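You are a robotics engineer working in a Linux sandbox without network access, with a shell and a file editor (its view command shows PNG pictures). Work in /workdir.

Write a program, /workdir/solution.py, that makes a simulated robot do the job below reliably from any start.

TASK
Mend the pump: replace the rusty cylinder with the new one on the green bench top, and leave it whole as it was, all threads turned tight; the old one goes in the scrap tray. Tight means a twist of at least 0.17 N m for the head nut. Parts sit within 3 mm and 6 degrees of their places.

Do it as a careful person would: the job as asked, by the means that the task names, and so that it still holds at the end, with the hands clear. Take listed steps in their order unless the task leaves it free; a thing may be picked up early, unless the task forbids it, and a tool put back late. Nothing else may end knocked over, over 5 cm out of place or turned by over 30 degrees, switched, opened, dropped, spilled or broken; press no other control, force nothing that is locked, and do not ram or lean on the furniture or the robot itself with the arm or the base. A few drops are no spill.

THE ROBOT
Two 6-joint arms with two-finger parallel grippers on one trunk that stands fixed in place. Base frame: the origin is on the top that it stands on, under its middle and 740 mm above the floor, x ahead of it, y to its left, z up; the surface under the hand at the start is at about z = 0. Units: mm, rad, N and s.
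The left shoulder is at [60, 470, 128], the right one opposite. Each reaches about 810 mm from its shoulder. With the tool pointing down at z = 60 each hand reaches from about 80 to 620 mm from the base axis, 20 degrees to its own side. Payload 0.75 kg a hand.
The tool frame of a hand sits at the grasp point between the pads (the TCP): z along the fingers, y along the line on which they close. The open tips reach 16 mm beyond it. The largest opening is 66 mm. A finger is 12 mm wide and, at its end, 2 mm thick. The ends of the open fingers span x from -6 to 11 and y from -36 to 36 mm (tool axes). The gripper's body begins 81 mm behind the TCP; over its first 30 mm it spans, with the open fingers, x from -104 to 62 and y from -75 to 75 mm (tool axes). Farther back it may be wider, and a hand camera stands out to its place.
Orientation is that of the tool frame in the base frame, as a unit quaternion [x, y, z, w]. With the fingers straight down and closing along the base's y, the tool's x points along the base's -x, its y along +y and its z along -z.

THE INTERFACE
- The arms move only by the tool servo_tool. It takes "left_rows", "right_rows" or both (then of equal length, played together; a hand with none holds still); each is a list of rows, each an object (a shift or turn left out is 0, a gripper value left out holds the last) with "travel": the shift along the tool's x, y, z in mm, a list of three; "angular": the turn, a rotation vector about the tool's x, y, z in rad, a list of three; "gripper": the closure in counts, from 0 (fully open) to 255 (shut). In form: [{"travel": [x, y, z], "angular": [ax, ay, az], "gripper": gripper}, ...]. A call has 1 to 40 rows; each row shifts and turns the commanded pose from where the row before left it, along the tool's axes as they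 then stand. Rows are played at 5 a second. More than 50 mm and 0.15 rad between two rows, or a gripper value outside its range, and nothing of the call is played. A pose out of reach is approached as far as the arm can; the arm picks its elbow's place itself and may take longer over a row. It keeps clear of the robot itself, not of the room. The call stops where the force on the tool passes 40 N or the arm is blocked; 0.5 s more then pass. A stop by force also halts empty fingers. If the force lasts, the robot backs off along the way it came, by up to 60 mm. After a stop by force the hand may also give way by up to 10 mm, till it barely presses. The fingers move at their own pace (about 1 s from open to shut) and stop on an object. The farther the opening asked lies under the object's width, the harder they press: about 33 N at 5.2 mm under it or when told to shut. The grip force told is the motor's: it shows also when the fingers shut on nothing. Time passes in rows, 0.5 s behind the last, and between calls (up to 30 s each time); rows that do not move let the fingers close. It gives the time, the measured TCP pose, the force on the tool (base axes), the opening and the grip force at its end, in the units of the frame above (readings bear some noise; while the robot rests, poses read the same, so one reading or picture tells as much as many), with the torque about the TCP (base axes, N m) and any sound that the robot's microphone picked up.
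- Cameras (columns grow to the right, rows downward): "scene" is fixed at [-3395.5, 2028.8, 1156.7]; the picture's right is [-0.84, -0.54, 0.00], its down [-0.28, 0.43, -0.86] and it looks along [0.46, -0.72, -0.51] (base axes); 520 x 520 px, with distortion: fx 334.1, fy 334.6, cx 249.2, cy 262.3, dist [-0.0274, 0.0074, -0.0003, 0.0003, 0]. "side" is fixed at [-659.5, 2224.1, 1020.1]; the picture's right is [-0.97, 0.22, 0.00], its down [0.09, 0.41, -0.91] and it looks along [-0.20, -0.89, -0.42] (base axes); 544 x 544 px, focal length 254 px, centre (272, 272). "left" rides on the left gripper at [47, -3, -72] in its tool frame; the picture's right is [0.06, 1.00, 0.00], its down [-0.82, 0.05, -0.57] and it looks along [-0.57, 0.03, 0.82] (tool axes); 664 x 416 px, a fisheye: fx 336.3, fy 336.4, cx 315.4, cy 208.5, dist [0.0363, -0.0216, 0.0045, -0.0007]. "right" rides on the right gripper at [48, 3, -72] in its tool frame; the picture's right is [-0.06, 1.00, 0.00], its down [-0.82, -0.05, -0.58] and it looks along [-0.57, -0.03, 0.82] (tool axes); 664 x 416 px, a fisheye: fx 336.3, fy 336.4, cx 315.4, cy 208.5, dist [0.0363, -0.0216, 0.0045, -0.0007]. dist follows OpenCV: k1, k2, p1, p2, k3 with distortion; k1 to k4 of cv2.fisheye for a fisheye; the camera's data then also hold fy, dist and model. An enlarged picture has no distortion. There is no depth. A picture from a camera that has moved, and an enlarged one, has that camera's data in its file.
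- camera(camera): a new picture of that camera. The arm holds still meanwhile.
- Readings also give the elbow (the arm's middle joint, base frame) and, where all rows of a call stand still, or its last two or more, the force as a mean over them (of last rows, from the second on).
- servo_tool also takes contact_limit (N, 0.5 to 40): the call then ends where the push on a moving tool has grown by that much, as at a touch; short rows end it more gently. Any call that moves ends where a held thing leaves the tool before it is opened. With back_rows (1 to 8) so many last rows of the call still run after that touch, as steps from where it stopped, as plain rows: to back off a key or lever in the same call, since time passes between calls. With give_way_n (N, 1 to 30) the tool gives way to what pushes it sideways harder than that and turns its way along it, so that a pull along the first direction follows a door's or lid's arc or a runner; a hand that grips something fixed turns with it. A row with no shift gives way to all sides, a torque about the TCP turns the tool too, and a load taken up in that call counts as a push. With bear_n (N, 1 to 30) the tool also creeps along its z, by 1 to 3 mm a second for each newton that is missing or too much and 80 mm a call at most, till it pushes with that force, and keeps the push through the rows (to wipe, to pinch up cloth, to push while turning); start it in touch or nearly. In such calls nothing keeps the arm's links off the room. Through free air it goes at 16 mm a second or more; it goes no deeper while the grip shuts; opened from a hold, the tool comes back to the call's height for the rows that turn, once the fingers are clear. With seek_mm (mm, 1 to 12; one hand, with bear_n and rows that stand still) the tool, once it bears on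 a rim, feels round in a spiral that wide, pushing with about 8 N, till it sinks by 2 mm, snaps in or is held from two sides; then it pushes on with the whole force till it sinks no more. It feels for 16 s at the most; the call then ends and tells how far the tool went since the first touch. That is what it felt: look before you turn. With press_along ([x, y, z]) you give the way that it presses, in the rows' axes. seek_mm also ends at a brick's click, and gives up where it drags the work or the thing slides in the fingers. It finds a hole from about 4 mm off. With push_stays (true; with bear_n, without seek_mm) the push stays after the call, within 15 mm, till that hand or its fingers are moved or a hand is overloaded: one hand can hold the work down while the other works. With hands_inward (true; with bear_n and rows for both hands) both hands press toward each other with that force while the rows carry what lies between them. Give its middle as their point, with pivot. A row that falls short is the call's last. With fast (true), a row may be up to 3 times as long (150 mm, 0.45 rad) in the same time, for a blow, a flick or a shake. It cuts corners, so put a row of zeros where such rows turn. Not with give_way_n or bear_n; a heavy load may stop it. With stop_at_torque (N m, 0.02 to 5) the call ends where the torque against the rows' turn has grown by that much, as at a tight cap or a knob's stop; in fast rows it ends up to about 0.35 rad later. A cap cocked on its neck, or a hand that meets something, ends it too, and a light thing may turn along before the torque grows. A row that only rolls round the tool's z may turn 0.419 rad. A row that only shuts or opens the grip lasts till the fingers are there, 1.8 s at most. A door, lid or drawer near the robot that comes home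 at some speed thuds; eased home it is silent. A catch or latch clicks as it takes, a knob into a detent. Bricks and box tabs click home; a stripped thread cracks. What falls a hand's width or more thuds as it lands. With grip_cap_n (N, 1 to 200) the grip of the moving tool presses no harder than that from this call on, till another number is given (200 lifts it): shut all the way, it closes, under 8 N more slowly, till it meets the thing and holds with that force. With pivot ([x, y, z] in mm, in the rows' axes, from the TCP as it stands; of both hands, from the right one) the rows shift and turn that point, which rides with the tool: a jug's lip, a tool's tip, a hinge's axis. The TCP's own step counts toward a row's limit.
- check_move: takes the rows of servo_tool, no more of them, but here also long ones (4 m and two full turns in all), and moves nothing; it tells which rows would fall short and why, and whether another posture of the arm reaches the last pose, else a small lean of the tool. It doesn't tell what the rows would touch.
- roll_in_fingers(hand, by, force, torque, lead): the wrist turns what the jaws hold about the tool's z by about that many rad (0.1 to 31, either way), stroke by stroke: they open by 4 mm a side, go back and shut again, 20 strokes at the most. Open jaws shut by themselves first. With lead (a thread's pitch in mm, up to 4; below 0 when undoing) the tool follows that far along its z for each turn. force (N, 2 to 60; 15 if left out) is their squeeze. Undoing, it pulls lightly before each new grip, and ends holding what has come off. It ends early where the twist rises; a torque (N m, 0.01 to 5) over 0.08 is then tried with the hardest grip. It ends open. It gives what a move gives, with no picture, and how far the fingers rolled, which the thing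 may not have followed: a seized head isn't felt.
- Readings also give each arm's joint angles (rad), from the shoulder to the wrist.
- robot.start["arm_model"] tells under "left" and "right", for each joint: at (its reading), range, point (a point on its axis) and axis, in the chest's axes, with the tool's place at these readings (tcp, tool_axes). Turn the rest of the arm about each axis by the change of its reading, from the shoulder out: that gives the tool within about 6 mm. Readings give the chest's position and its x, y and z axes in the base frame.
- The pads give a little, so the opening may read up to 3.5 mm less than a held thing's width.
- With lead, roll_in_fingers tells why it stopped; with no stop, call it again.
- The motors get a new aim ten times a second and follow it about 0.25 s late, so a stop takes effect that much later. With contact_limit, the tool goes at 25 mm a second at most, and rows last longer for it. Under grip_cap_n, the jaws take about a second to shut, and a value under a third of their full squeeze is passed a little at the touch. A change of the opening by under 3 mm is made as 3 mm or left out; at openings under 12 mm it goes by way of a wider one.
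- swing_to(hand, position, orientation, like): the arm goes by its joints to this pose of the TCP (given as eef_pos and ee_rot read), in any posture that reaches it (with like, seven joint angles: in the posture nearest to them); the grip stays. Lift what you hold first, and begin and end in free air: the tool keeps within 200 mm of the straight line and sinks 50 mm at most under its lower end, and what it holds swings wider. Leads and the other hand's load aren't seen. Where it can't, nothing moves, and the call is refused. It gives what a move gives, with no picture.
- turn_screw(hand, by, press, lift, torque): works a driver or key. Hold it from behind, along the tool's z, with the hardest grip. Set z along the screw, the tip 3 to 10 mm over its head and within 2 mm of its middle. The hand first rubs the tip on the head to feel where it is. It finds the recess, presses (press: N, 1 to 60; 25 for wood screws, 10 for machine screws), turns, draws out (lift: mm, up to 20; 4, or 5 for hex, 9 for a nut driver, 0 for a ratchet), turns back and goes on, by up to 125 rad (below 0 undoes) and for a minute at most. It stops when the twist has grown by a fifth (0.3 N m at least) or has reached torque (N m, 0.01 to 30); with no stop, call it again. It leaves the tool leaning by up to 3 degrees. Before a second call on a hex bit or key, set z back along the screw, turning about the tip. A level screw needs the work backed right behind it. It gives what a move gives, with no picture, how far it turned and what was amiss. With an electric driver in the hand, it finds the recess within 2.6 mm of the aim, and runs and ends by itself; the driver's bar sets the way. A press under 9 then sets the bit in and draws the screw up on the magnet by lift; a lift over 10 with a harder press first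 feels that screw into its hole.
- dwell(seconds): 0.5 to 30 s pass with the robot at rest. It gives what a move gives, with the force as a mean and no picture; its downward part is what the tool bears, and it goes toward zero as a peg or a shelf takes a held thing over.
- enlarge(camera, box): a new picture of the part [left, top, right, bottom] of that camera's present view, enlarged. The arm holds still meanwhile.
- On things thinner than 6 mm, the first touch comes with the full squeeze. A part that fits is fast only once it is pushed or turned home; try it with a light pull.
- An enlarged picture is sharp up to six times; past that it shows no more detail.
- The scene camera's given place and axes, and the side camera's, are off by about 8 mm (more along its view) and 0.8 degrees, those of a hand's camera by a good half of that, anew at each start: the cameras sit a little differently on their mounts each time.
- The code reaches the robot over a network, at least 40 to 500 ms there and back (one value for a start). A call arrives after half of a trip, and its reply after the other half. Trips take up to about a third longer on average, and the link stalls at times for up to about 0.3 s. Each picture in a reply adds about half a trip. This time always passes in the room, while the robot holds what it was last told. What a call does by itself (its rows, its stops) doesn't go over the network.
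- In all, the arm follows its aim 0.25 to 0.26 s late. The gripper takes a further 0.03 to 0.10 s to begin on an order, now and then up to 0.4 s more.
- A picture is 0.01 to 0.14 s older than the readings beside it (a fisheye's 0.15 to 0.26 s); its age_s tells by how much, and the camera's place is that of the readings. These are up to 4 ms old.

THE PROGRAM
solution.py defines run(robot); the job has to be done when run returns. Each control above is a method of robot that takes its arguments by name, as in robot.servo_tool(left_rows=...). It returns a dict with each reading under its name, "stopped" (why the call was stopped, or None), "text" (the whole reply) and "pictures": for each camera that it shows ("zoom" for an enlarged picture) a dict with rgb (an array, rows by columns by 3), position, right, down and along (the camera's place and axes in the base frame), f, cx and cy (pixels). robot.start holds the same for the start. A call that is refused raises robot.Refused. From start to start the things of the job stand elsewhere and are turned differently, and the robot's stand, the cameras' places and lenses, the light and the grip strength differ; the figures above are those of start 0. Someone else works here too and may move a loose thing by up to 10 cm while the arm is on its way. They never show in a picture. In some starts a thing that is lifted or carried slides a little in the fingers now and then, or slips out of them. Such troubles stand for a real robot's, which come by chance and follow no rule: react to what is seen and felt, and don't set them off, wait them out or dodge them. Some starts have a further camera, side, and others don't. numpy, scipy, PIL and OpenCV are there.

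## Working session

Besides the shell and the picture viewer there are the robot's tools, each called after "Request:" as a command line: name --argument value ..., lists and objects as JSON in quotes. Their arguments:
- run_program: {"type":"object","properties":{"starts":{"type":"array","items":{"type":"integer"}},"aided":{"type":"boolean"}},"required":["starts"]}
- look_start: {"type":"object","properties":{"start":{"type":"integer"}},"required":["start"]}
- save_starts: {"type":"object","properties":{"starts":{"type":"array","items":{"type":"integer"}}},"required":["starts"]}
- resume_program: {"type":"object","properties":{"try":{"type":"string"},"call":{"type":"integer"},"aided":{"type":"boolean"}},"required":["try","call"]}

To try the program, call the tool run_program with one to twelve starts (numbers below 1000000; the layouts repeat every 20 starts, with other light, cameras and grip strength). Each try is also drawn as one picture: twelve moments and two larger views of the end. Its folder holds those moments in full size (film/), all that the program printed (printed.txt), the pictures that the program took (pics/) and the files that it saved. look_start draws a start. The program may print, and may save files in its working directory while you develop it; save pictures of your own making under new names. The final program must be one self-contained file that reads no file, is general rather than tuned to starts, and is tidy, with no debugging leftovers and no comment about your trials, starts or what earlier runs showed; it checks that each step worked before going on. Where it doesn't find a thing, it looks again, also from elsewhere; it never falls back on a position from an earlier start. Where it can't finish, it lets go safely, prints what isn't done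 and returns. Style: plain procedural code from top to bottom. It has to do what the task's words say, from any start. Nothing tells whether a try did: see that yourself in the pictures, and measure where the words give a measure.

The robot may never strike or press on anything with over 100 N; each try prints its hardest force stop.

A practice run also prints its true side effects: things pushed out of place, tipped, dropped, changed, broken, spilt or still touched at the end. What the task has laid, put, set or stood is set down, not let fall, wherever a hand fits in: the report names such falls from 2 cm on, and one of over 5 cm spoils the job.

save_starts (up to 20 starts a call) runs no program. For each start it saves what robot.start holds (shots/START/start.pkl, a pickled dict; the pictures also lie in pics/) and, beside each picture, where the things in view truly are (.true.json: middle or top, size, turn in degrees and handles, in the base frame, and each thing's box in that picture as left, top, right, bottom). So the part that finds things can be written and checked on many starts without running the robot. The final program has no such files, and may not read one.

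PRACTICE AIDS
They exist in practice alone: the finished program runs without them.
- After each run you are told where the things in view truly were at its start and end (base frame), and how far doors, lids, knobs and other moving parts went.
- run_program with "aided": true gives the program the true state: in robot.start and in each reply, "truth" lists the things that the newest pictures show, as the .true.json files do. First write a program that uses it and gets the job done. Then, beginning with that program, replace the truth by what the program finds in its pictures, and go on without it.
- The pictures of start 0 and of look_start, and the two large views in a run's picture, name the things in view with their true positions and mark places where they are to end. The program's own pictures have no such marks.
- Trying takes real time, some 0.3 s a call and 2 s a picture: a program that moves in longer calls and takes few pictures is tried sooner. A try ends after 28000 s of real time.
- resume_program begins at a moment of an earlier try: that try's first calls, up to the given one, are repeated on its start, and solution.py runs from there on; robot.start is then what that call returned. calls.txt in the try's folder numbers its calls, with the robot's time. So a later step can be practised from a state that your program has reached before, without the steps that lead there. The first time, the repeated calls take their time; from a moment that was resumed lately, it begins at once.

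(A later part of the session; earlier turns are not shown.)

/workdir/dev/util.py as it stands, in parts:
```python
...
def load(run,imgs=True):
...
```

```bash
cd /workdir && cat src/y_dev.py dev/full.py dev/odd.py dev/view.py last.sh
```

```text
# ---------------------------------------------------------------- dev harness
import pickle, time, copy, traceback
np.set_printoptions(suppress=True, precision=2, linewidth=200)
LOG = []
DEV = {"calls": 0, "pics": 0, "clock": 0}


def mm(step):
    return f"{np.round(step[:3], 1)} {np.degrees(step[3:]).round(1)}"


def say(*a):
    print(f"[{DEV['calls']} p{DEV['pics']}]", *a)


def trace(kind, arm, scene, picture, text, extra=()):
    if kind != "locate" or float(text.split()[0]) < 0.7 or DEV.get("loud"):
        say("  ", kind, arm["name"], text)
    LOG.append({"kind": kind, "hand": arm["name"], "pic": picture.get("id"), "call": DEV["calls"], "text": text,
                "eye": picture["eye"].copy(), "mount": arm["mount"], "opening": arm["opening"], "joints": arm["joints"],
                "cam": {k: v for k, v in picture.items() if k in ("f", "fy", "cx", "cy", "dist", "model")},
                "scene": {k: dict(v) for k, v in scene.items()}, "held": [dict(v) for v in picture["hand"]],
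                "extra": [dict(v) for v in extra], "truth": picture.get("truth")})


class Spy:
    def __init__(self, robot):
        self.robot, self.start, self.Refused = robot, robot.start, robot.Refused

    def __getattr__(self, name):
        def call(**k):
            r = getattr(self.robot, name)(**k)
            DEV["calls"] += 1
            for c in r["pictures"].values():
                DEV["pics"] += 1
                c["id"] = DEV["pics"]
                c["truth"] = r.get("truth")
            odd = [l for l in r["text"].split("\n") if not l.startswith(("clock", "left_", "right_", "chest", "stops so far", "left joints", "right joints", "truth"))]
            if name not in ("camera", "enlarge") and (odd or r["stopped"]):
                say("  !", name, r["stopped"], odd)
            LOG.append({"kind": "call", "name": name, "call": DEV["calls"], "args": k,
                        "reply": {a: b for a, b in r.items() if a not in ("pictures", "text")}})
            return r
        return call


def checkpoint(name, state):
    def strip(o):
        if isinstance(o, Spy):
            return "ROBOT"
        return None
    with open(f"ck_{name}.pkl", "wb") as f:
        p = pickle.Pickler(f)
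        p.persistent_id = strip
        p.dump((state, DEV.get("origin")))
    say("CHECKPOINT", name)


def restore(path, robot):
    with open(path, "rb") as f:
        p = pickle.Unpickler(f)
        p.persistent_load = lambda i: robot
        state, DEV["origin"] = p.load()
        return state


ALIAS = {"nut": ["head nut"], "lid": ["head gasket", "head cover"], "plate": ["valve plate", "outlet valve"], "pipe": ["copper pipe"],
         "cylinder": ["cylinder", "rusty cylinder"], "old": ["rusty cylinder"], "new": ["cylinder"], "tray": ["scrap tray"]}


def set_origin(arm):
    o = -arm["calibration"][:2]
    DEV["origin"] = np.array([round((o[0] - 25) / 50) * 50 + 25, round((o[1] - 30) / 50) * 50 + 30, 0])
    say("origin", DEV["origin"], o)


def truth(picture, *names):
    t = picture.get("truth") or []
    if isinstance(t, dict):
        t = t.get("things", [])
    names = [m for n in names for m in ALIAS[n if isinstance(n, str) else n[0]]]
    o = DEV.get("origin", np.zeros(3))
    t = [x for x in t if x["name"] in names and (abs(x["centre"][1] - o[1] + 95) > 2 or x["name"] == "copper pipe" or x["centre"][2] < 60)]
    if t:
        say("   truth", "; ".join(f"{x['name']} {np.subtract(x['centre'], o).astype(int)} {x['yaw']:.0f}/{x['tilt']}" for x in t))


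def slack(arm):
    return f"F {arm['force']} slack {((arm['aim'] - arm['joints']) * 1000).round().astype(int)} open {arm['opening']}"


def run(robot):
    try:
        main(Spy(robot))
    except BaseException:
        traceback.print_exc(file=__import__("sys").stdout)
    LOG.append({"kind": "end", "pics": DEV["pics"]})
    pickle.dump(LOG, open("log.pkl", "wb"))
def main(robot):
    state = scene, bench, arms, side = start_job(robot)
    checkpoint("survey", state)
    r = robot.robot.check_move(right_rows=[{"travel": [0, 0, 100]}, {"travel": [200, 0, 150]}, {"travel": [-900, 0, 0]}])
    print({k: v for k, v in r.items() if k != "truth"})
    print(robot.robot.check_move(right_rows=[{"travel": [0, 0, 100]}])["text"][:300])
    DEV["calls"] += 2
    strip_head(*state)
    checkpoint("bare", state)
    fit_cylinder(arms, scene, bench, side)
    checkpoint("cyl", state)
    for kind, z in (("plate", PLATE_Z), ("lid", LID_Z)):
        fit_slab(arms[0], scene, (kind, side), upright((0, side * HEAD_Y, z)))
        scene[kind, side]["fixed"] = True
    checkpoint("lid", state)
    fit_nuts(arms[0], scene, side)
    checkpoint("nuts", state)
    fit_pipe(*arms, scene, side)
    say("DONE")
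"""print the noteworthy lines of runs"""
import sys,glob,re
import numpy as np
for pat in sys.argv[1:]:
  for d in sorted(glob.glob(f'/workdir/runs/{pat}*')):
    print('==',d.split('/')[-1])
    grabs=[]
    for l in open(d+'/printed.txt'):
        l=l.rstrip();w=l.split()
        v=re.findall(r'\[([-\d\. ]+)\]',l);v=[np.array(x.split(),float) for x in v]
        show=False
        if ' grab ' in l: grabs.append(re.sub(r"[(),']",'',l.split(' grab ')[1].split(' [')[0]).split()); continue
        if ' grip ' in l or ' spot ' in l:
            share=float(w[4]);kind=w[6]
            lim=(2.5 if ' grip ' in l else 4)+(4 if kind=='pipe' else 0)
            show=share<(0.5 if kind=='nut' else 0.62) or np.abs(v[0]).max()>lim or np.abs(v[1]).max()>3
        elif ' locate ' in l: show=float(w[4])<0.6 and int(w[5])>60
        elif 'close in' in l or ' above ' in l: show=np.abs(v[0]).max()>2
        elif 'press' in l or 'truth' in l or 'CHECKPOINT' in l or 'pull' in l or 'origin' in l or 'rust ' in l or 'tighten' in l or 'find pump' in l: show=False
        elif 'seated' in l: show=abs(float(w[-1]))>2
        else: show=True
        if show: print(l[:200])
    print('grabs',' '.join(g[0][:3]+g[-1] for g in grabs))
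"""usage: view.py run out cols scale spec...   spec = picid[:x0,y0,x1,y1][:raw]  (pictures shown rotated by 180)"""
import sys,glob,os,pickle; sys.path.insert(0,'/workdir')
import numpy as np,cv2
from PIL import Image
import solution as S
np.set_printoptions(suppress=True,precision=2,linewidth=200)
def rundir(run):
    return run if os.path.isdir(run) else sorted(glob.glob(f'/workdir/runs/{run}*'))[0]
def getlog(run): return pickle.load(open(rundir(run)+'/log.pkl','rb'))
def picfiles(run):
    fs=sorted(glob.glob(rundir(run)+'/pics/*.png'),key=lambda f:int(os.path.basename(f).split('_')[0]))
    n=[d for d in getlog(run) if d['kind']=='end']
    return fs[-n[0]['pics']:] if n else [f for f in fs if not os.path.basename(f).startswith('000')]
def getpic(run,i,L=None,k=-1):
    L=L or getlog(run);ds=[d for d in L if d.get('pic')==i]
    rgb=np.array(Image.open(picfiles(run)[i-1]).convert('RGB'))
    if not ds: return {'rgb':rgb},None
    d=ds[k];p={**d['cam'],'rgb':rgb,'eye':d['eye'],'hand':d['held'],'id':i}
    if d['cam'].get('model')=='fisheye': p['open']=S.open_pixels(p,d['opening'],d['mount'])
    return p,d
def draw(p,d,scale=2,box=None,raw=False,pts=(),label=''):
    im=p['rgb'];H,W=im.shape[:2];x0,y0,x1,y1=box or (0,0,W,H)
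    im=cv2.resize(im[y0:y1,x0:x1],None,fx=scale,fy=scale,interpolation=cv2.INTER_CUBIC)
    sets=list(pts)
    if d and not raw:
        scr=[*d['scene'].values(),*d['held']]
        for shapes,col in((list(d['scene'].values()),(0,255,0)),(d['held'],(0,200,255)),(d['extra'],(255,0,255))):
            if shapes: sets.append((S.visible_edges(p,shapes,scr if col!=(255,0,255) else scr+d['extra'])[:,:3],col))
        sets.append((S.visible_edges(p,d['held'][:1],[])[:,:3],(0,200,255)))
    for P,col in sets:
        if len(P)==0: continue
        for u,v in S.project(p,S.carry(S.inv(p['eye']),np.atleast_2d(P))):
            if abs(u)<3000 and abs(v)<3000: cv2.circle(im,(int(((u-x0+.5)*scale-.5)*16),int(((v-y0+.5)*scale-.5)*16)),14,col,-1,cv2.LINE_AA,4)
    im=np.ascontiguousarray(im[::-1,::-1])
    cv2.putText(im,label,(4,14),0,.45,(255,255,0))
    return im
def tile(ims,cols,out):
    h=max(i.shape[0] for i in ims);w=max(i.shape[1] for i in ims)
    W=np.zeros((h*((len(ims)+cols-1)//cols),w*cols,3),np.uint8)
    for k,i in enumerate(ims): W[k//cols*h:k//cols*h+i.shape[0],k%cols*w:k%cols*w+i.shape[1]]=i
    Image.fromarray(W).save('/workdir/v/'+out)
if __name__=='__main__':
    run,out,cols,scale=sys.argv[1:5];L=getlog(run);ims=[];box0=None;raw0=False
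    for spec in sys.argv[5:]:
        if spec.startswith('box='): box0=tuple(map(int,spec[4:].split(',')));continue
        if spec=='raw': raw0=True;continue
        a=spec.split(':');box=box0;raw=raw0 or 'raw' in a
        for q in a[1:]:
            if ',' in q: box=tuple(map(int,q.split(',')))
        ids=range(int(a[0].split('-')[0]),int(a[0].split('-')[-1])+1)
        for i in ids:
            p,d=getpic(run,i,L);ims.append(draw(p,d,float(scale),box,raw,label=f"p{i} {d['kind']+' '+d['text'][:12] if d else ''}"))
    tile(ims,int(cols),out)
#!/bin/bash
# usage: last.sh [grep -v pattern]
d=$(ls -d /workdir/runs/* | tail -1); echo $d; grep -v "${1:-locate}" $d/printed.txt | cut -c1-230 | sed "s/('head nut', //g"
```

```bash
cd /workdir && ls runs runs/018_start33 runs/018_start33/film | head -80; grep -n "!" runs/018_start33/printed.txt | cut -c1-300 | head; grep -n "!" runs/018_start27/printed.txt | cut -c1-300| head; sed -n 160,170p runs/018_start33/calls.txt | cut -c1-250
```

```text
runs:
002_start0
003_start0
004_start0
004_start20
005_start1
006_start1
007_start1
008_start1
009_start1
010_start1
011_start1
012_start1
013_start1
014_start1
015_start1
016_start1
017_start22
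017_start23
017_start24
017_start25
018_start26
018_start27
018_start28
018_start29
018_start30
018_start31
018_start32
018_start33

runs/018_start33:
calls.txt
ck_bare.pkl
ck_cyl.pkl
ck_survey.pkl
film
film.png
log.pkl
pics
printed.txt
solution.py

runs/018_start33/film:
00_0s.png
01_27s.png
02_46s.png
03_71s.png
04_98s.png
05_135s.png
06_169s.png
07_213s.png
08_280s.png
09_357s.png
10_419s.png
11_510s.png
54:[166 p39]   ! servo_tool stopped in row 15 (left hand): the held thing left the tool; the commanded pose is now the measured one ['heard: thud', 'stopped in row 15 (left hand): the held thing left the tool; the commanded pose is now the measured one']
83:[219 p50]   ! servo_tool stopped in row 7 (right hand): the held thing left the tool; the commanded pose is now the measured one ['stopped in row 7 (right hand): the held thing left the tool; the commanded pose is now the measured one']
86:[221 p51]   ! servo_tool stopped in row 22 (right hand): the force on the tool passed its limit at 47 N (the readings are from after the stop); the commanded pose is now the measured one ['stopped in row 22 (right hand): the force on the tool passed its limit at 47 N (the readings are from after 
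89:[223 p52]   ! servo_tool stopped in row 4 (right hand): the force on the tool passed its limit at 48 N (the readings are from after the stop); the commanded pose is now the measured one ['stopped in row 4 (right hand): the force on the tool passed its limit at 48 N (the readings are from after th
90:[224 p52]   ! servo_tool stopped in row 5 (right hand): the force on the tool passed its limit at 43 N (the readings are from after the stop); the commanded pose is now the measured one ['stopped in row 5 (right hand): the force on the tool passed its limit at 43 N (the readings are from after th
94:[226 p53]   ! servo_tool stopped in row 5 (right hand): the force on the tool passed its limit at 41 N (the readings are from after the stop); the commanded pose is now the measured one ['stopped in row 5 (right hand): the force on the tool passed its limit at 41 N (the readings are from after th
98:[228 p54]   ! servo_tool stopped in row 6 (right hand): the force on the tool passed its limit at 43 N (the readings are from after the stop); the commanded pose is now the measured one ['stopped in row 6 (right hand): the force on the tool passed its limit at 43 N (the readings are from after th
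99:[229 p54]   ! servo_tool stopped in row 5 (right hand): the force on the tool passed its limit at 40 N (the readings are from after the stop); the commanded pose is now the measured one ['stopped in row 5 (right hand): the force on the tool passed its limit at 40 N (the readings are from after th
100:[230 p54]   ! servo_tool stopped in row 6 (right hand): the force on the tool passed its limit at 44 N (the readings are from after the stop); the commanded pose is now the measured one ['stopped in row 6 (right hand): the force on the tool passed its limit at 44 N (the readings are from after t
102:[231 p54]   ! servo_tool stopped in row 12 (right hand): the force on the tool passed its limit at 40 N (the readings are from after the stop); the commanded pose is now the measured one ['stopped in row 12 (right hand): the force on the tool passed its limit at 40 N (the readings are from after
107:[233 p55]   ! servo_tool stopped in row 5 (right hand): the force on the tool passed its limit at 44 N (the readings are from after the stop); the commanded pose is now the measured one ['stopped in row 5 (right hand): the force on the tool passed its limit at 44 N (the readings are from after t
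160 364.3 s servo_tool
161 365.8 s servo_tool
162 367.2 s servo_tool
163 369.1 s servo_tool
164 372.2 s servo_tool
165 372.4 s camera
166 377.1 s servo_tool
167 377.3 s camera
168 386.2 s servo_tool
169 387.9 s servo_tool
170 389.6 s servo_tool
```

```bash
cd /workdir && ls shots/0 shots/0/pics; python3 -c "
import json
d=json.load(open('shots/0/pics/000_scene.true.json'))
for t in (d if isinstance(d,list) else d['things']): print(t)
" | cut -c1-400
```

```text
shots/0:
pics
start.pkl

shots/0/pics:
000_left.json
000_left.png
000_left.true.json
000_right.json
000_right.png
000_right.true.json
000_scene.json
000_scene.png
000_scene.true.json
000_side.json
000_side.png
000_side.true.json
{'name': 'cylinder', 'centre': [357.0, 84.0, 25.0], 'size': [55.0, 54.0, 50.0], 'yaw': -99.0, 'tilt': 0, 'foot_top_z': [0.0, 50.0], 'box': [58, 173, 64, 179]}
{'name': 'head gasket', 'centre': [175.0, 75.0, 160.0], 'size': [59.0, 102.0, 4.0], 'yaw': -90.0, 'tilt': 0, 'foot_top_z': [158.0, 162.0]}
{'name': 'head cover', 'centre': [175.0, 75.0, 176.0], 'size': [56.0, 100.0, 27.0], 'yaw': -90.0, 'tilt': 0, 'foot_top_z': [162.0, 189.0], 'box': [62, 163, 73, 167]}
{'name': 'cylinder', 'centre': [175.0, -115.0, 125.0], 'size': [55.0, 54.0, 50.0], 'yaw': -90.0, 'tilt': 0, 'foot_top_z': [100.0, 150.0]}
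{'name': 'valve plate', 'centre': [175.0, -115.0, 154.0], 'size': [56.0, 100.0, 8.0], 'yaw': -90.0, 'tilt': 0, 'foot_top_z': [150.0, 158.0]}
{'name': 'head gasket', 'centre': [175.0, -115.0, 160.0], 'size': [59.0, 102.0, 4.0], 'yaw': -90.0, 'tilt': 0, 'foot_top_z': [158.0, 162.0]}
{'name': 'head cover', 'centre': [175.0, -115.0, 175.0], 'size': [56.0, 100.0, 27.0], 'yaw': -90.0, 'tilt': 0, 'foot_top_z': [162.0, 189.0]}
{'name': 'copper pipe', 'centre': [175.0, -20.0, 203.0], 'size': [201.0, 10.0, 55.0], 'yaw': -90.0, 'tilt': 0, 'foot_top_z': [176.0, 231.0], 'box': [66, 156, 83, 163]}
{'name': 'head nut', 'centre': [136.0, 75.0, 194.0], 'size': [25.0, 24.0, 20.0], 'yaw': -90.0, 'tilt': 0, 'foot_top_z': [184.0, 204.0]}
{'name': 'head nut', 'centre': [214.0, 75.0, 194.0], 'size': [25.0, 24.0, 20.0], 'yaw': -90.0, 'tilt': 0, 'foot_top_z': [184.0, 204.0]}
{'name': 'head nut', 'centre': [136.0, -115.0, 194.0], 'size': [25.0, 24.0, 20.0], 'yaw': -90.0, 'tilt': 0, 'foot_top_z': [184.0, 204.0]}
{'name': 'head nut', 'centre': [214.0, -115.0, 194.0], 'size': [25.0, 24.0, 20.0], 'yaw': -90.0, 'tilt': 0, 'foot_top_z': [184.0, 204.0]}
{'name': 'rusty cylinder', 'centre': [175.0, 75.0, 125.0], 'size': [55.0, 54.0, 50.0], 'yaw': -90.0, 'tilt': 0, 'foot_top_z': [100.0, 150.0], 'box': [65, 167, 72, 173]}
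{'name': 'pump scrap', 'top': [317.0, 217.0, 4.0], 'size': [114.0, 94.0], 'yaw': -122.0}
{'name': 'leaflet', 'centre': [387.0, -242.0, 133.0], 'size': [420.0, 193.0, 265.0], 'yaw': -88.0, 'tilt': 0, 'foot_top_z': [0.0, 265.0], 'box': [60, 143, 105, 171]}
{'name': 'scrap tray', 'centre': [317.0, 217.0, 13.0], 'size': [120.0, 100.0, 25.0], 'yaw': -122.0, 'tilt': 0, 'foot_top_z': [0.0, 25.0], 'box': [46, 178, 58, 184]}
```

View /workdir/runs/018_start33/film.png

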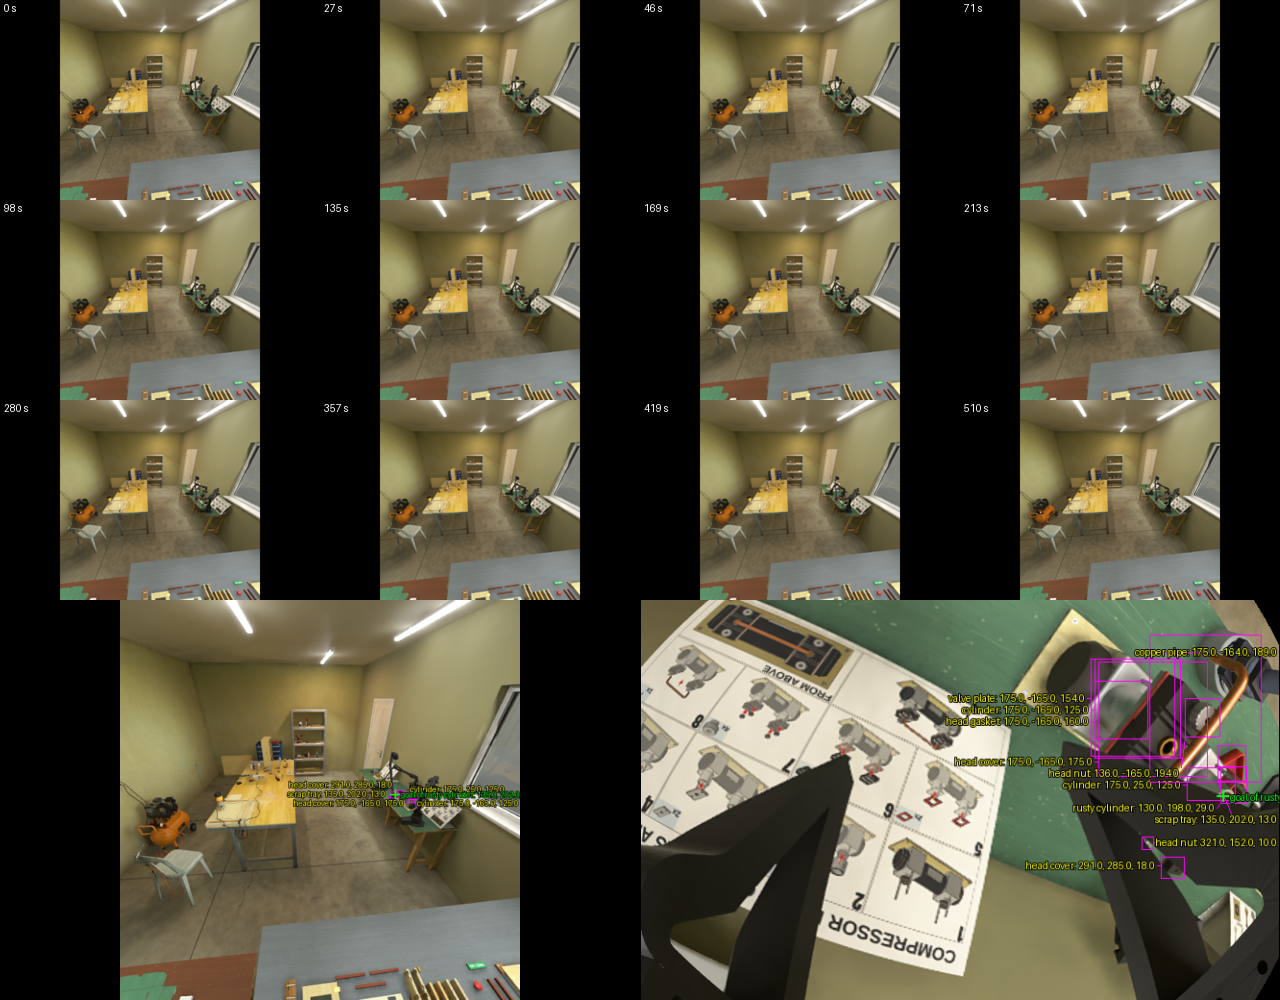

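```bash
cd /workdir && python3 dev/view.py 018_start33 a.png 2 1 raw 7 12 38 39 40 41
```

```text
(no output)
```

View /workdir/v/a.png

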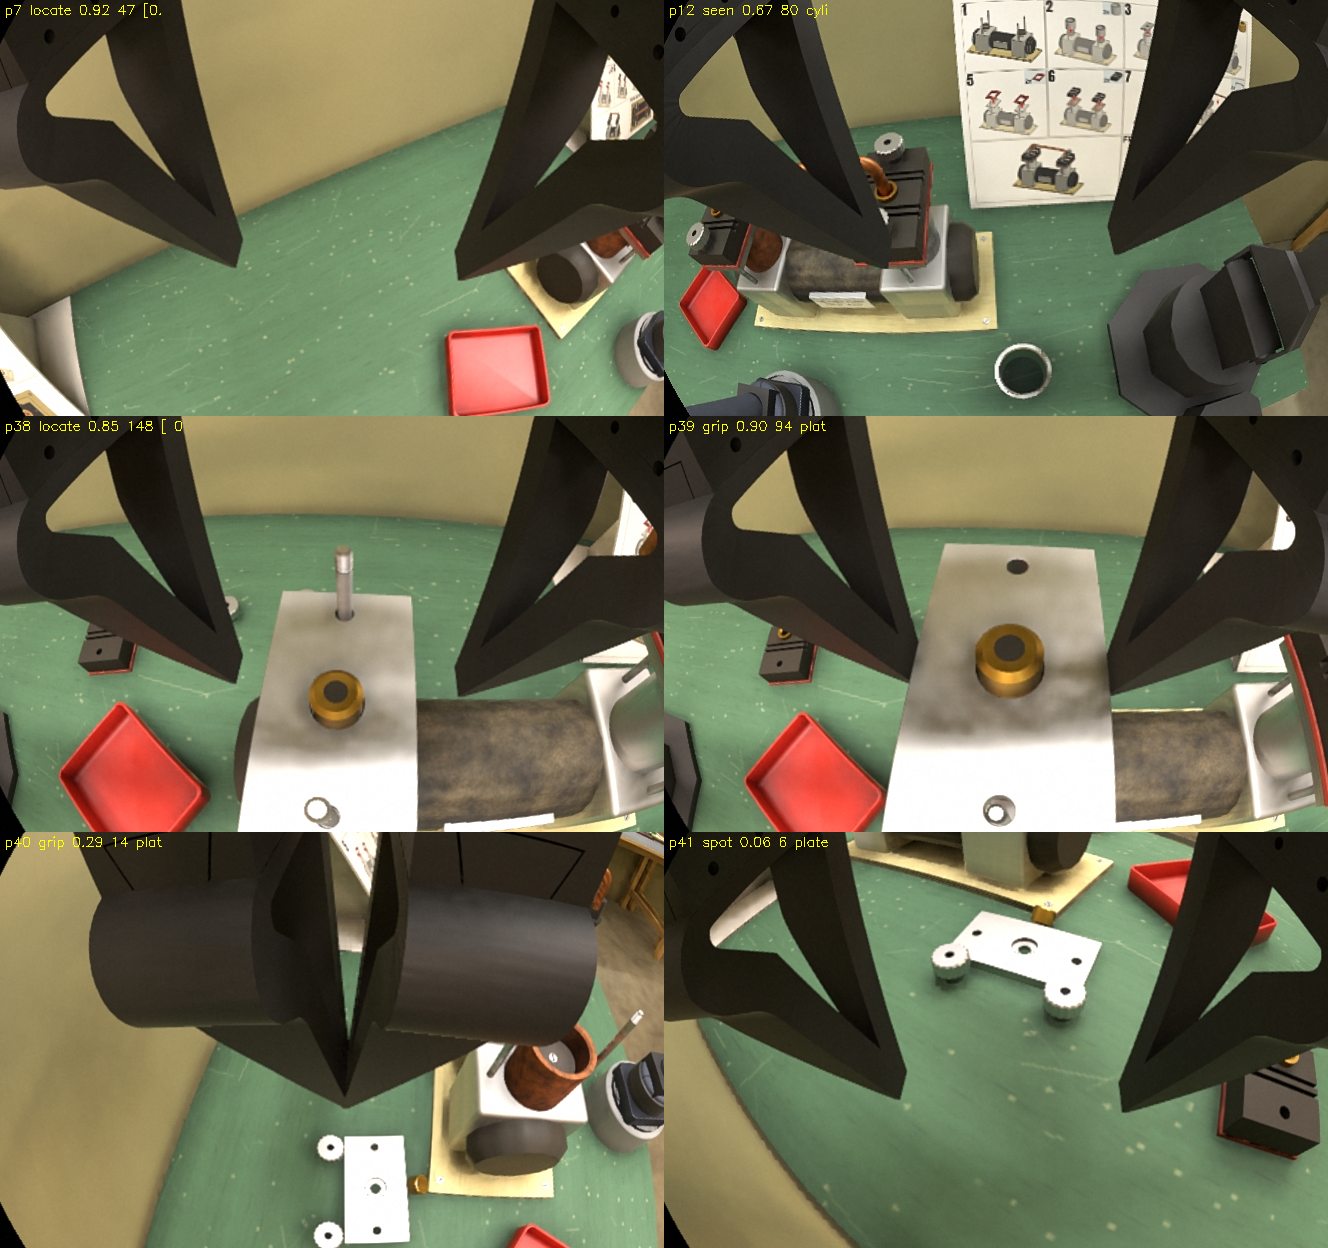

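```bash
cd /workdir && tail -62 runs/018_start26/printed.txt | cut -c1-200 | head -48; echo; tail -22 runs/018_start28/printed.txt | cut -c1-200
```

```text
[386 p85]    grip left 0.68 38 nut [ 0.2 -0.  -0.1] [0.  0.2 0. ] at [ 39.3  95.5 191.5] 0.2
[386 p85]    truth head nut [-39  95 194] -68/0; head nut [ 38  97 204] 120/3
[387 p85]    press [ 0.7 -0.6 -0.2] [-0.2 -0.2  0.1] F [ 0.8  0.3 -0.8] slack [ 0  1  2  2  2 -1] open 23.1
[387 p85] seated nut -0.2
[392 p86]    spot left 0.82 46 nut [ 1.  -0.7 -1.7] [ 0. -0. -0.] at [ 40.   94.3 188.3]
[392 p86]    truth head nut [-39  95 194] -68/0; head nut [ 39  95 200] 82/0
[403 p87]    spot left 0.77 43 nut [ 1.  -0.1 -1.1] [ 0.  0. -0.] at [ 40.   94.9 187.1]
[403 p87]    truth head nut [-39  95 194] -68/0; head nut [ 39  95 198] 160/0
[415 p88]    spot left 0.66 37 nut [ 1.  -0.1 -0.9] [ 0.  0. -0.] at [ 40.   94.9 185.5]
[415 p88]    truth head nut [-39  95 194] -68/0; head nut [ 39  95 196] -124/0
[427 p89]    spot left 0.75 42 nut [ 1.1 -0.5 -1.2] [ 0.  0. -0.] at [ 40.1  94.5 183.4]
[427 p89]    truth head nut [-39  95 194] -68/0; head nut [ 39  95 195] -56/0
[445 p89] tighten [0.04 0.06 0.03 0.05 0.08 0.08 0.1  0.07 0.07 0.08 0.09 0.11 0.13] 22.9
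[458 p89] tighten [0.04 0.06 0.03 0.05 0.08 0.08 0.1  0.07 0.07 0.08 0.09 0.11 0.13 0.13 0.17 0.13 0.2  0.17 0.23 0.27 0.28 0.31 0.35] 22.9
[462 p90]    spot left 0.84 47 nut [ 0.5  0.3 -0.2] [ 0. -0.  0.] at [-38.5  95.3 183.8]
[464 p91]    spot left 0.79 44 nut [-0.3 -0.2 -0.5] [ 0. -0. -0.] at [-38.8  95.  183.3]
[469 p91] close in ('nut', 1, -1) [-0.7 -0.1  1.2] [-0.1  0.  -0.1]
[472 p91] tighten [0.   0.08 0.06 0.03 0.05 0.02 0.04 0.05 0.   0.07 0.01 0.04 0.03 0.04 0.01 0.04 0.03 0.05 0.02 0.09 0.1  0.16 0.42] 23.1
[474 p91] CHECKPOINT nuts
[477 p92]    spot right 0.95 78 pipe [ 2.8 -0.2 -0.4] [-0.1  0.   0. ] at [  3.3 -95.8 209.6]
[479 p93]    spot right 0.91 64 pipe [-3.3  0.1  0.3] [0. 0. 0.] at [  0.  -95.8 209.9]
[483 p93] close in pipe [ 0.  -0.2  0.7] [-0.  -0.2  0.2]
[484 p93] grab pipe 8.8 [0. 0. 0.] [0. 0. 0.]
[487 p94]    grip right 0.95 56 pipe [-0.3 -0.1 -0.6] [0.  0.7 0.1] at [ -0.5 -94.9 265.8] 0.5
[487 p94]    truth copper pipe [  1 -95 244] -179/1
[492 p96]    grip left 0.83 107 pipe [ 1.  -0.5 -0. ] [ 0.6 -0.2  0.1] at [  0.9   0.6 257.1] 0.5
[492 p96]    truth copper pipe [  0   3 236] -90/1
[495 p98]    grip left 0.87 110 pipe [-0.6 -0.7  0. ] [0.  0.3 0. ] at [  0.8   2.  240.6] 0.6
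[495 p98]    truth copper pipe [  0   3 220] -90/1
[498 p98]   above [0.3 1.5 4.1] [ 0.9 -0.1 -0.2]
[499 p98]    press [-0.5 -1.5  4.2] [ 0.4 -0.1  0.3] F [-0.4 -0.9 -0.4] slack [ 0  9  2 -1 -4  4] open 8.8
[501 p100]    grip left 0.88 111 pipe [ 1.7 -0.   1.3] [-0.   0.2  0. ] at [  0.   -2.7 236.5] 0.2
[501 p100]    truth copper pipe [ -2   1 216] -89/1
[504 p102]    grip left 0.86 112 pipe [ 0.1 -0.6 -0.2] [-0.5 -0.3  0.2] at [ -0.1  -0.5 257.2] 0.7
[504 p102]    truth copper pipe [ -2   3 237] -90/1
[507 p104]    grip left 0.81 104 pipe [-0.4 -0.2 -0.1] [ 0.2  0.1 -0.2] at [  0.6  -0.3 240.6] 0.4
[507 p104]    truth copper pipe [ -1   3 221] -90/0
[510 p104]   above [-0.  -0.4 -0.4] [-0.1 -0.1 -0. ]
[511 p104]    press [-0.5 -0.4  1.6] [ 0.1 -0.3 -0. ] F [1.1 0.6 0.6] slack [-2  2  5  5 -5 -2] open 8.8
[513 p106]    grip left 0.83 94 pipe [-0.5 -0.3  0.1] [ 0.5  0.5 -0. ] at [  0.4   0.2 235.6] 0.9
[513 p106]    truth copper pipe [ -1   3 216] -90/0
[516 p108]    grip left 0.85 111 pipe [ 0.7 -0.2 -0.1] [-0.2  0.2  0.1] at [ -1.1   0.  257.2] 0.3
[516 p108]    truth copper pipe [ -3   3 237] -90/1
[519 p110]    grip left 0.81 101 pipe [2.  0.1 0. ] [ 0.1 -0.1  0. ] at [  3.1  -1.5 241.1] 0.2
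[519 p110]    truth copper pipe [  0   4 222] -90/1
[522 p110]   above [-0.3  0.4  1.1] [ 0.2  0.1 -0.1]
[523 p110]    press [-0.2 -0.8  1.9] [ 0.3 -0.1  0.1] F [0.5 1.1 1. ] slack [ 0  6 -1  0  0  2] open 8.8
[525 p112]    grip left 0.86 100 pipe [-0.5 -0.2  0.8] [ 0.   0.7 -0.1] at [  0.4  -0.4 235.6] 0.5

[472 p91] close in ('nut', 1, -1) [-0.6  1.9 -1.7] [ 0.3  0.1 -0.1]
[475 p91] tighten [0.04 0.03 0.1  0.02 0.02 0.05 0.05 0.04 0.06 0.05 0.05 0.08 0.07 0.14 0.11 0.5 ] 23.1
[477 p91] CHECKPOINT nuts
[480 p92]    spot right 0.97 72 pipe [-0.2 -0.  -0.1] [ 0.  0. -0.] at [  2.6 -96.5 209.1]
[482 p93]    spot right 0.92 55 pipe [ 0.2 -0.   0.1] [0. 0. 0.] at [  2.8 -96.5 209.2]
[487 p93] close in pipe [-0.6  0.8  0.3] [-0.  -0.1 -0.1]
[488 p93] grab pipe 8.7 [-0.1 -0.4 -0.6] [-0.1  0.   0. ]
[491 p94]    grip right 0.97 59 pipe [ 0.1 -0.1  0.1] [-0.6  1.9  0.1] at [  1.3 -95.5 265.6] 1.7
[491 p94]    truth copper pipe [  0 -96 245] -180/1
[496 p96]    grip left 0.79 102 pipe [ 2.6 -0.5 -1.2] [ 1.7 -1.7 -0.3] at [ -0.3  -0.3 259.1] 2.9
[496 p96]    truth copper pipe [  0   1 238] -90/3
[499 p98]    grip left 0.79 99 pipe [-0.7 -0.4  0.4] [-0.7 -0.1  0.1] at [ -0.8   1.8 237.8] 1.0
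[499 p98]    truth copper pipe [ -1   2 217] -90/0
[502 p98]   above [-0.4  0.1 -0.6] [-0.1  0.1  0.2]
[503 p98]    press [-0.4 -0.8 -0.2] [ 0.2  0.1 -0.3] F [ 0.2  1.  -0.4] slack [ 0  6 -7  0  4 -5] open 8.7
[505 p100]    grip left 0.77 84 pipe [ 0.9 -0.1  0.6] [ 0.1 -0.1  0. ] at [ -0.4  -1.2 233. ] 0.3
[505 p100]    truth copper pipe [ -1   0 212] -90/1
[506 p100]    press [-0.2 -0.3  0.3] [ 0.4 -0.1 -0.2] F [1.9 5.  4. ] slack [ 0  5  5  0 -3 -4] open 8.7
[506 p100] seated pipe 0.3
[510 p101]    spot left 0.72 88 pipe [0.  0.8 0.3] [-0.3  0.  -0.1] at [ -0.1   0.8 224.6]
[510 p101]    truth copper pipe [  0   1 203] -90/0
[510 p101] DONE
```

```bash
cd /workdir && python3 dev/view.py 018_start26 a.png 2 1 raw 103 104 && python3 dev/view.py 018_start26 b.png 2 2 box=170,60,500,330 103 104 && python3 -c "
from PIL import Image
a=Image.open('v/a.png');b=Image.open('v/b.png');c=Image.new('RGB',(max(a.width,b.width),a.height+b.height));c.paste(a,(0,0));c.paste(b,(0,a.height));c.save('v/a.png')"
```

```text
(no output)
```

View /workdir/v/a.png

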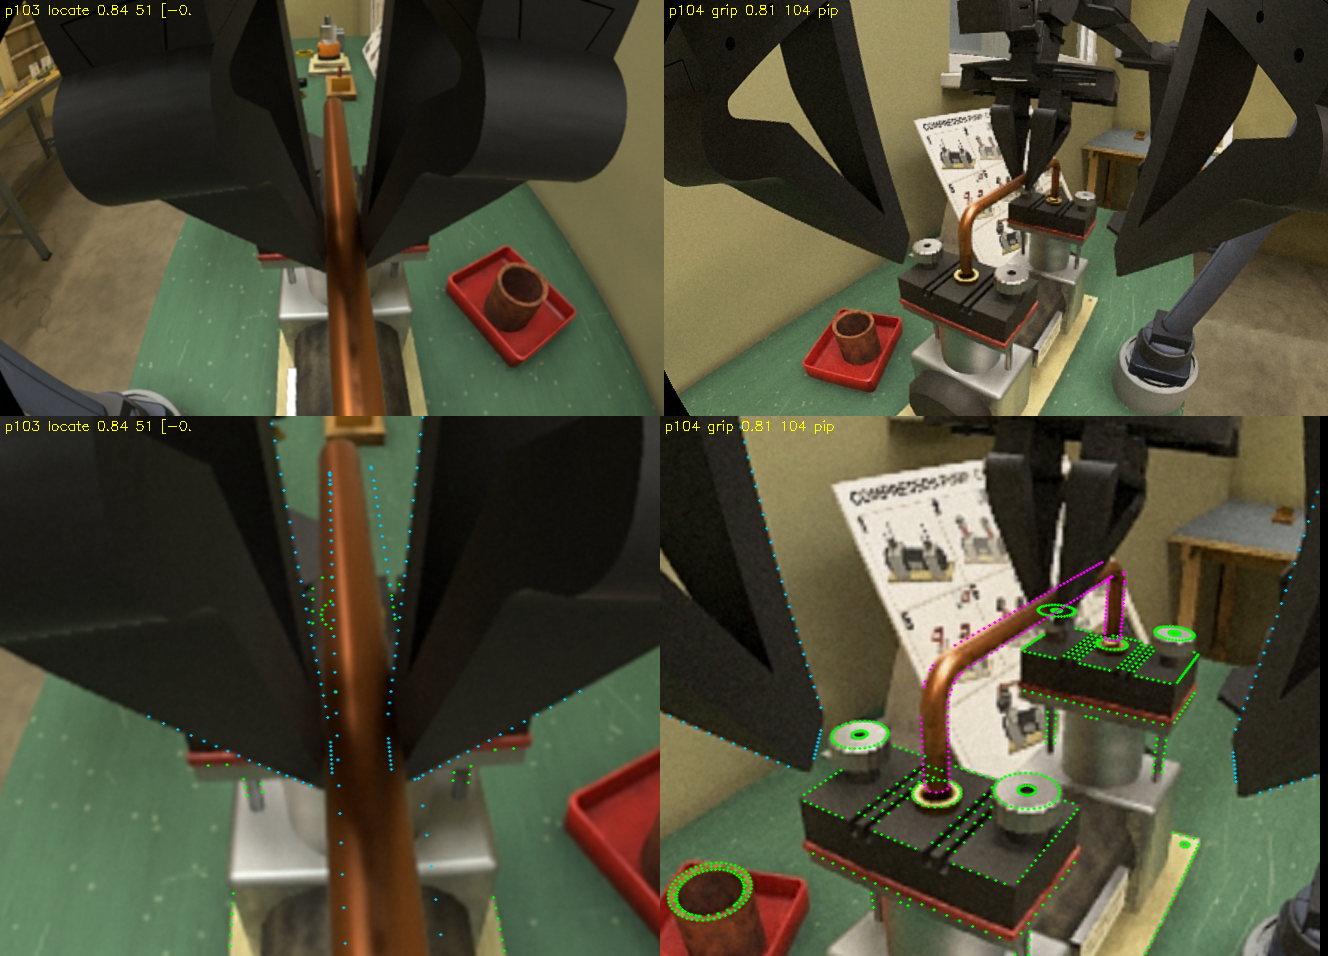

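```bash
cd /workdir && cp -r src src_v1 && rm dev/g3.pkl && python3 - <<'E'
import pickle,numpy as np
np.set_printoptions(suppress=True,precision=1,linewidth=200)
for run in ('018_start28','018_start30'):
    L=pickle.load(open(f'runs/{run}/log.pkl','rb'))
    C=[d for d in L if d['kind']=='call']
    k=[i for i,d in enumerate(C) if d['name']=='servo_tool' and 'right_rows' in d['args'] and d['args']['right_rows'][0].get('gripper')==255][0]
    for d in C[k:k+4]+C[-7:]:
        r=d['reply'];print(d['call'],d['name'],r['right_eef_pos'],r['right_ft_force'],r['right_grip_width'],r['right_finger_force'],[x for x in r if not x.startswith(('left','right','chest'))])
E
grep -h "heard" runs/01[78]*/printed.txt | cut -c1-150 | head; grep -A3 "^{" runs/018_start28/printed.txt | cut -c1-1500
```

```text
42 servo_tool [167.8, 34.2, 234.0] [-1.3, -3.7, -0.1] 8.7 33.0 ['stopped', 'clock', 'truth']
43 servo_tool [167.7, 34.2, 242.8] [-1.2, -1.3, -2.9] 8.7 33.0 ['stopped', 'clock', 'truth']
44 servo_tool [167.5, 33.1, 276.5] [-1.2, -3.3, -1.9] 8.7 32.6 ['stopped', 'clock', 'truth']
[166 p39]   ! servo_tool stopped in row 15 (left hand): the held thing left the tool; the commanded pose is now the measured one ['heard: thud', 'stop
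{'stopped': None, 'text': "right hand would fall short: row 2, 3 (row 2: the arm would meet the robot's body; short by 69.0 mm and 0.0 rad; no clear posture reaches the last pose from here)", 'right hand would fall short': "row 2, 3 (row 2: the arm would meet the robot's body; short by 69.0 mm and 0.0 rad; no clear posture reaches the last pose from here)", 'pictures': {}}
every row is in reach
[41 p16] close in pipe [-0.6 -0.9  1.2] [-0.1  0.1 -0.3]
[42 p16] grab pipe 8.7 [0.  0.2 1.1] [ 0.2 -0.1 -0. ]Traceback (most recent call last):
  File "<stdin>", line 8, in <module>
KeyError: 'right_eef_pos'
```

```bash
cd /workdir && python3 - <<'E'
import pickle,numpy as np
s=pickle.load(open('shots/0/start.pkl','rb'))
m=s['arm_model']['left']
for k,v in m.items(): print(k,np.round(v,2).tolist() if not isinstance(v,str) else v)
E
ls runs/00[234]*/pics | head -60
```

```text
at [1.04, 0.19, 0.0, 0.94, 0.0, 2.03, 1.04]
range [[-3.05, 3.05], [-1.82, 1.22], [0.0, 0.0], [0.03, 3.11], [-3.05, 3.05], [-1.83, 2.2], [-3.05, 3.05]]
point [[60.0, 470.0, -48.0], [60.0, 470.0, 0.0], [60.0, 470.0, 0.0], [118.4, 370.5, 283.3], [209.8, 214.8, 369.3], [255.5, 136.9, 412.3], [254.8, 137.7, 307.5]]
axis [[0.0, 0.0, -1.0], [0.86, 0.51, 0.0], [0.0, 0.0, 0.0], [0.86, 0.51, 0.0], [-0.46, 0.78, -0.43], [0.86, 0.51, -0.0], [0.01, -0.01, 1.0]]
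runs/002_start0/pics:
000_left.json
000_left.png
000_right.json
000_right.png
000_scene.json
000_scene.png
000_side.json
000_side.png
002_right.json
002_right.png
004_right.json
004_right.png
005_zoom.json
005_zoom.png
008_left.json
008_left.png
010_left.json
010_left.png
012_left.json
012_left.png
015_left.json
015_left.png
018_left.json
018_left.png
019_zoom.json
019_zoom.png
020_zoom.json
020_zoom.png

runs/003_start0/pics:
000_left.json
000_left.png
000_right.json
000_right.png
000_scene.json
000_scene.png
000_side.json
000_side.png
002_right.json
002_right.png
003_zoom.json
003_zoom.png
004_zoom.json
004_zoom.png
006_right.json
006_right.png
007_zoom.json
007_zoom.png
008_zoom.json
008_zoom.png
011_zoom.json
011_zoom.png
016_left.json
016_left.png
017_zoom.json
017_zoom.png
020_left.json
020_left.png
021_zoom.jsonTraceback (most recent call last):
  File "<stdin>", line 4, in <module>
    return _wrapfunc(a, 'round', decimals=decimals, out=out)
    return _wrapit(obj, method, *args, **kwds)
    result = getattr(arr, method)(*args, **kwds)
numpy._core._exceptions._UFuncOutputCastingError: Cannot cast ufunc 'multiply' output from dtype('float64') to dtype('bool') with casting rule 'same_kind'
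```

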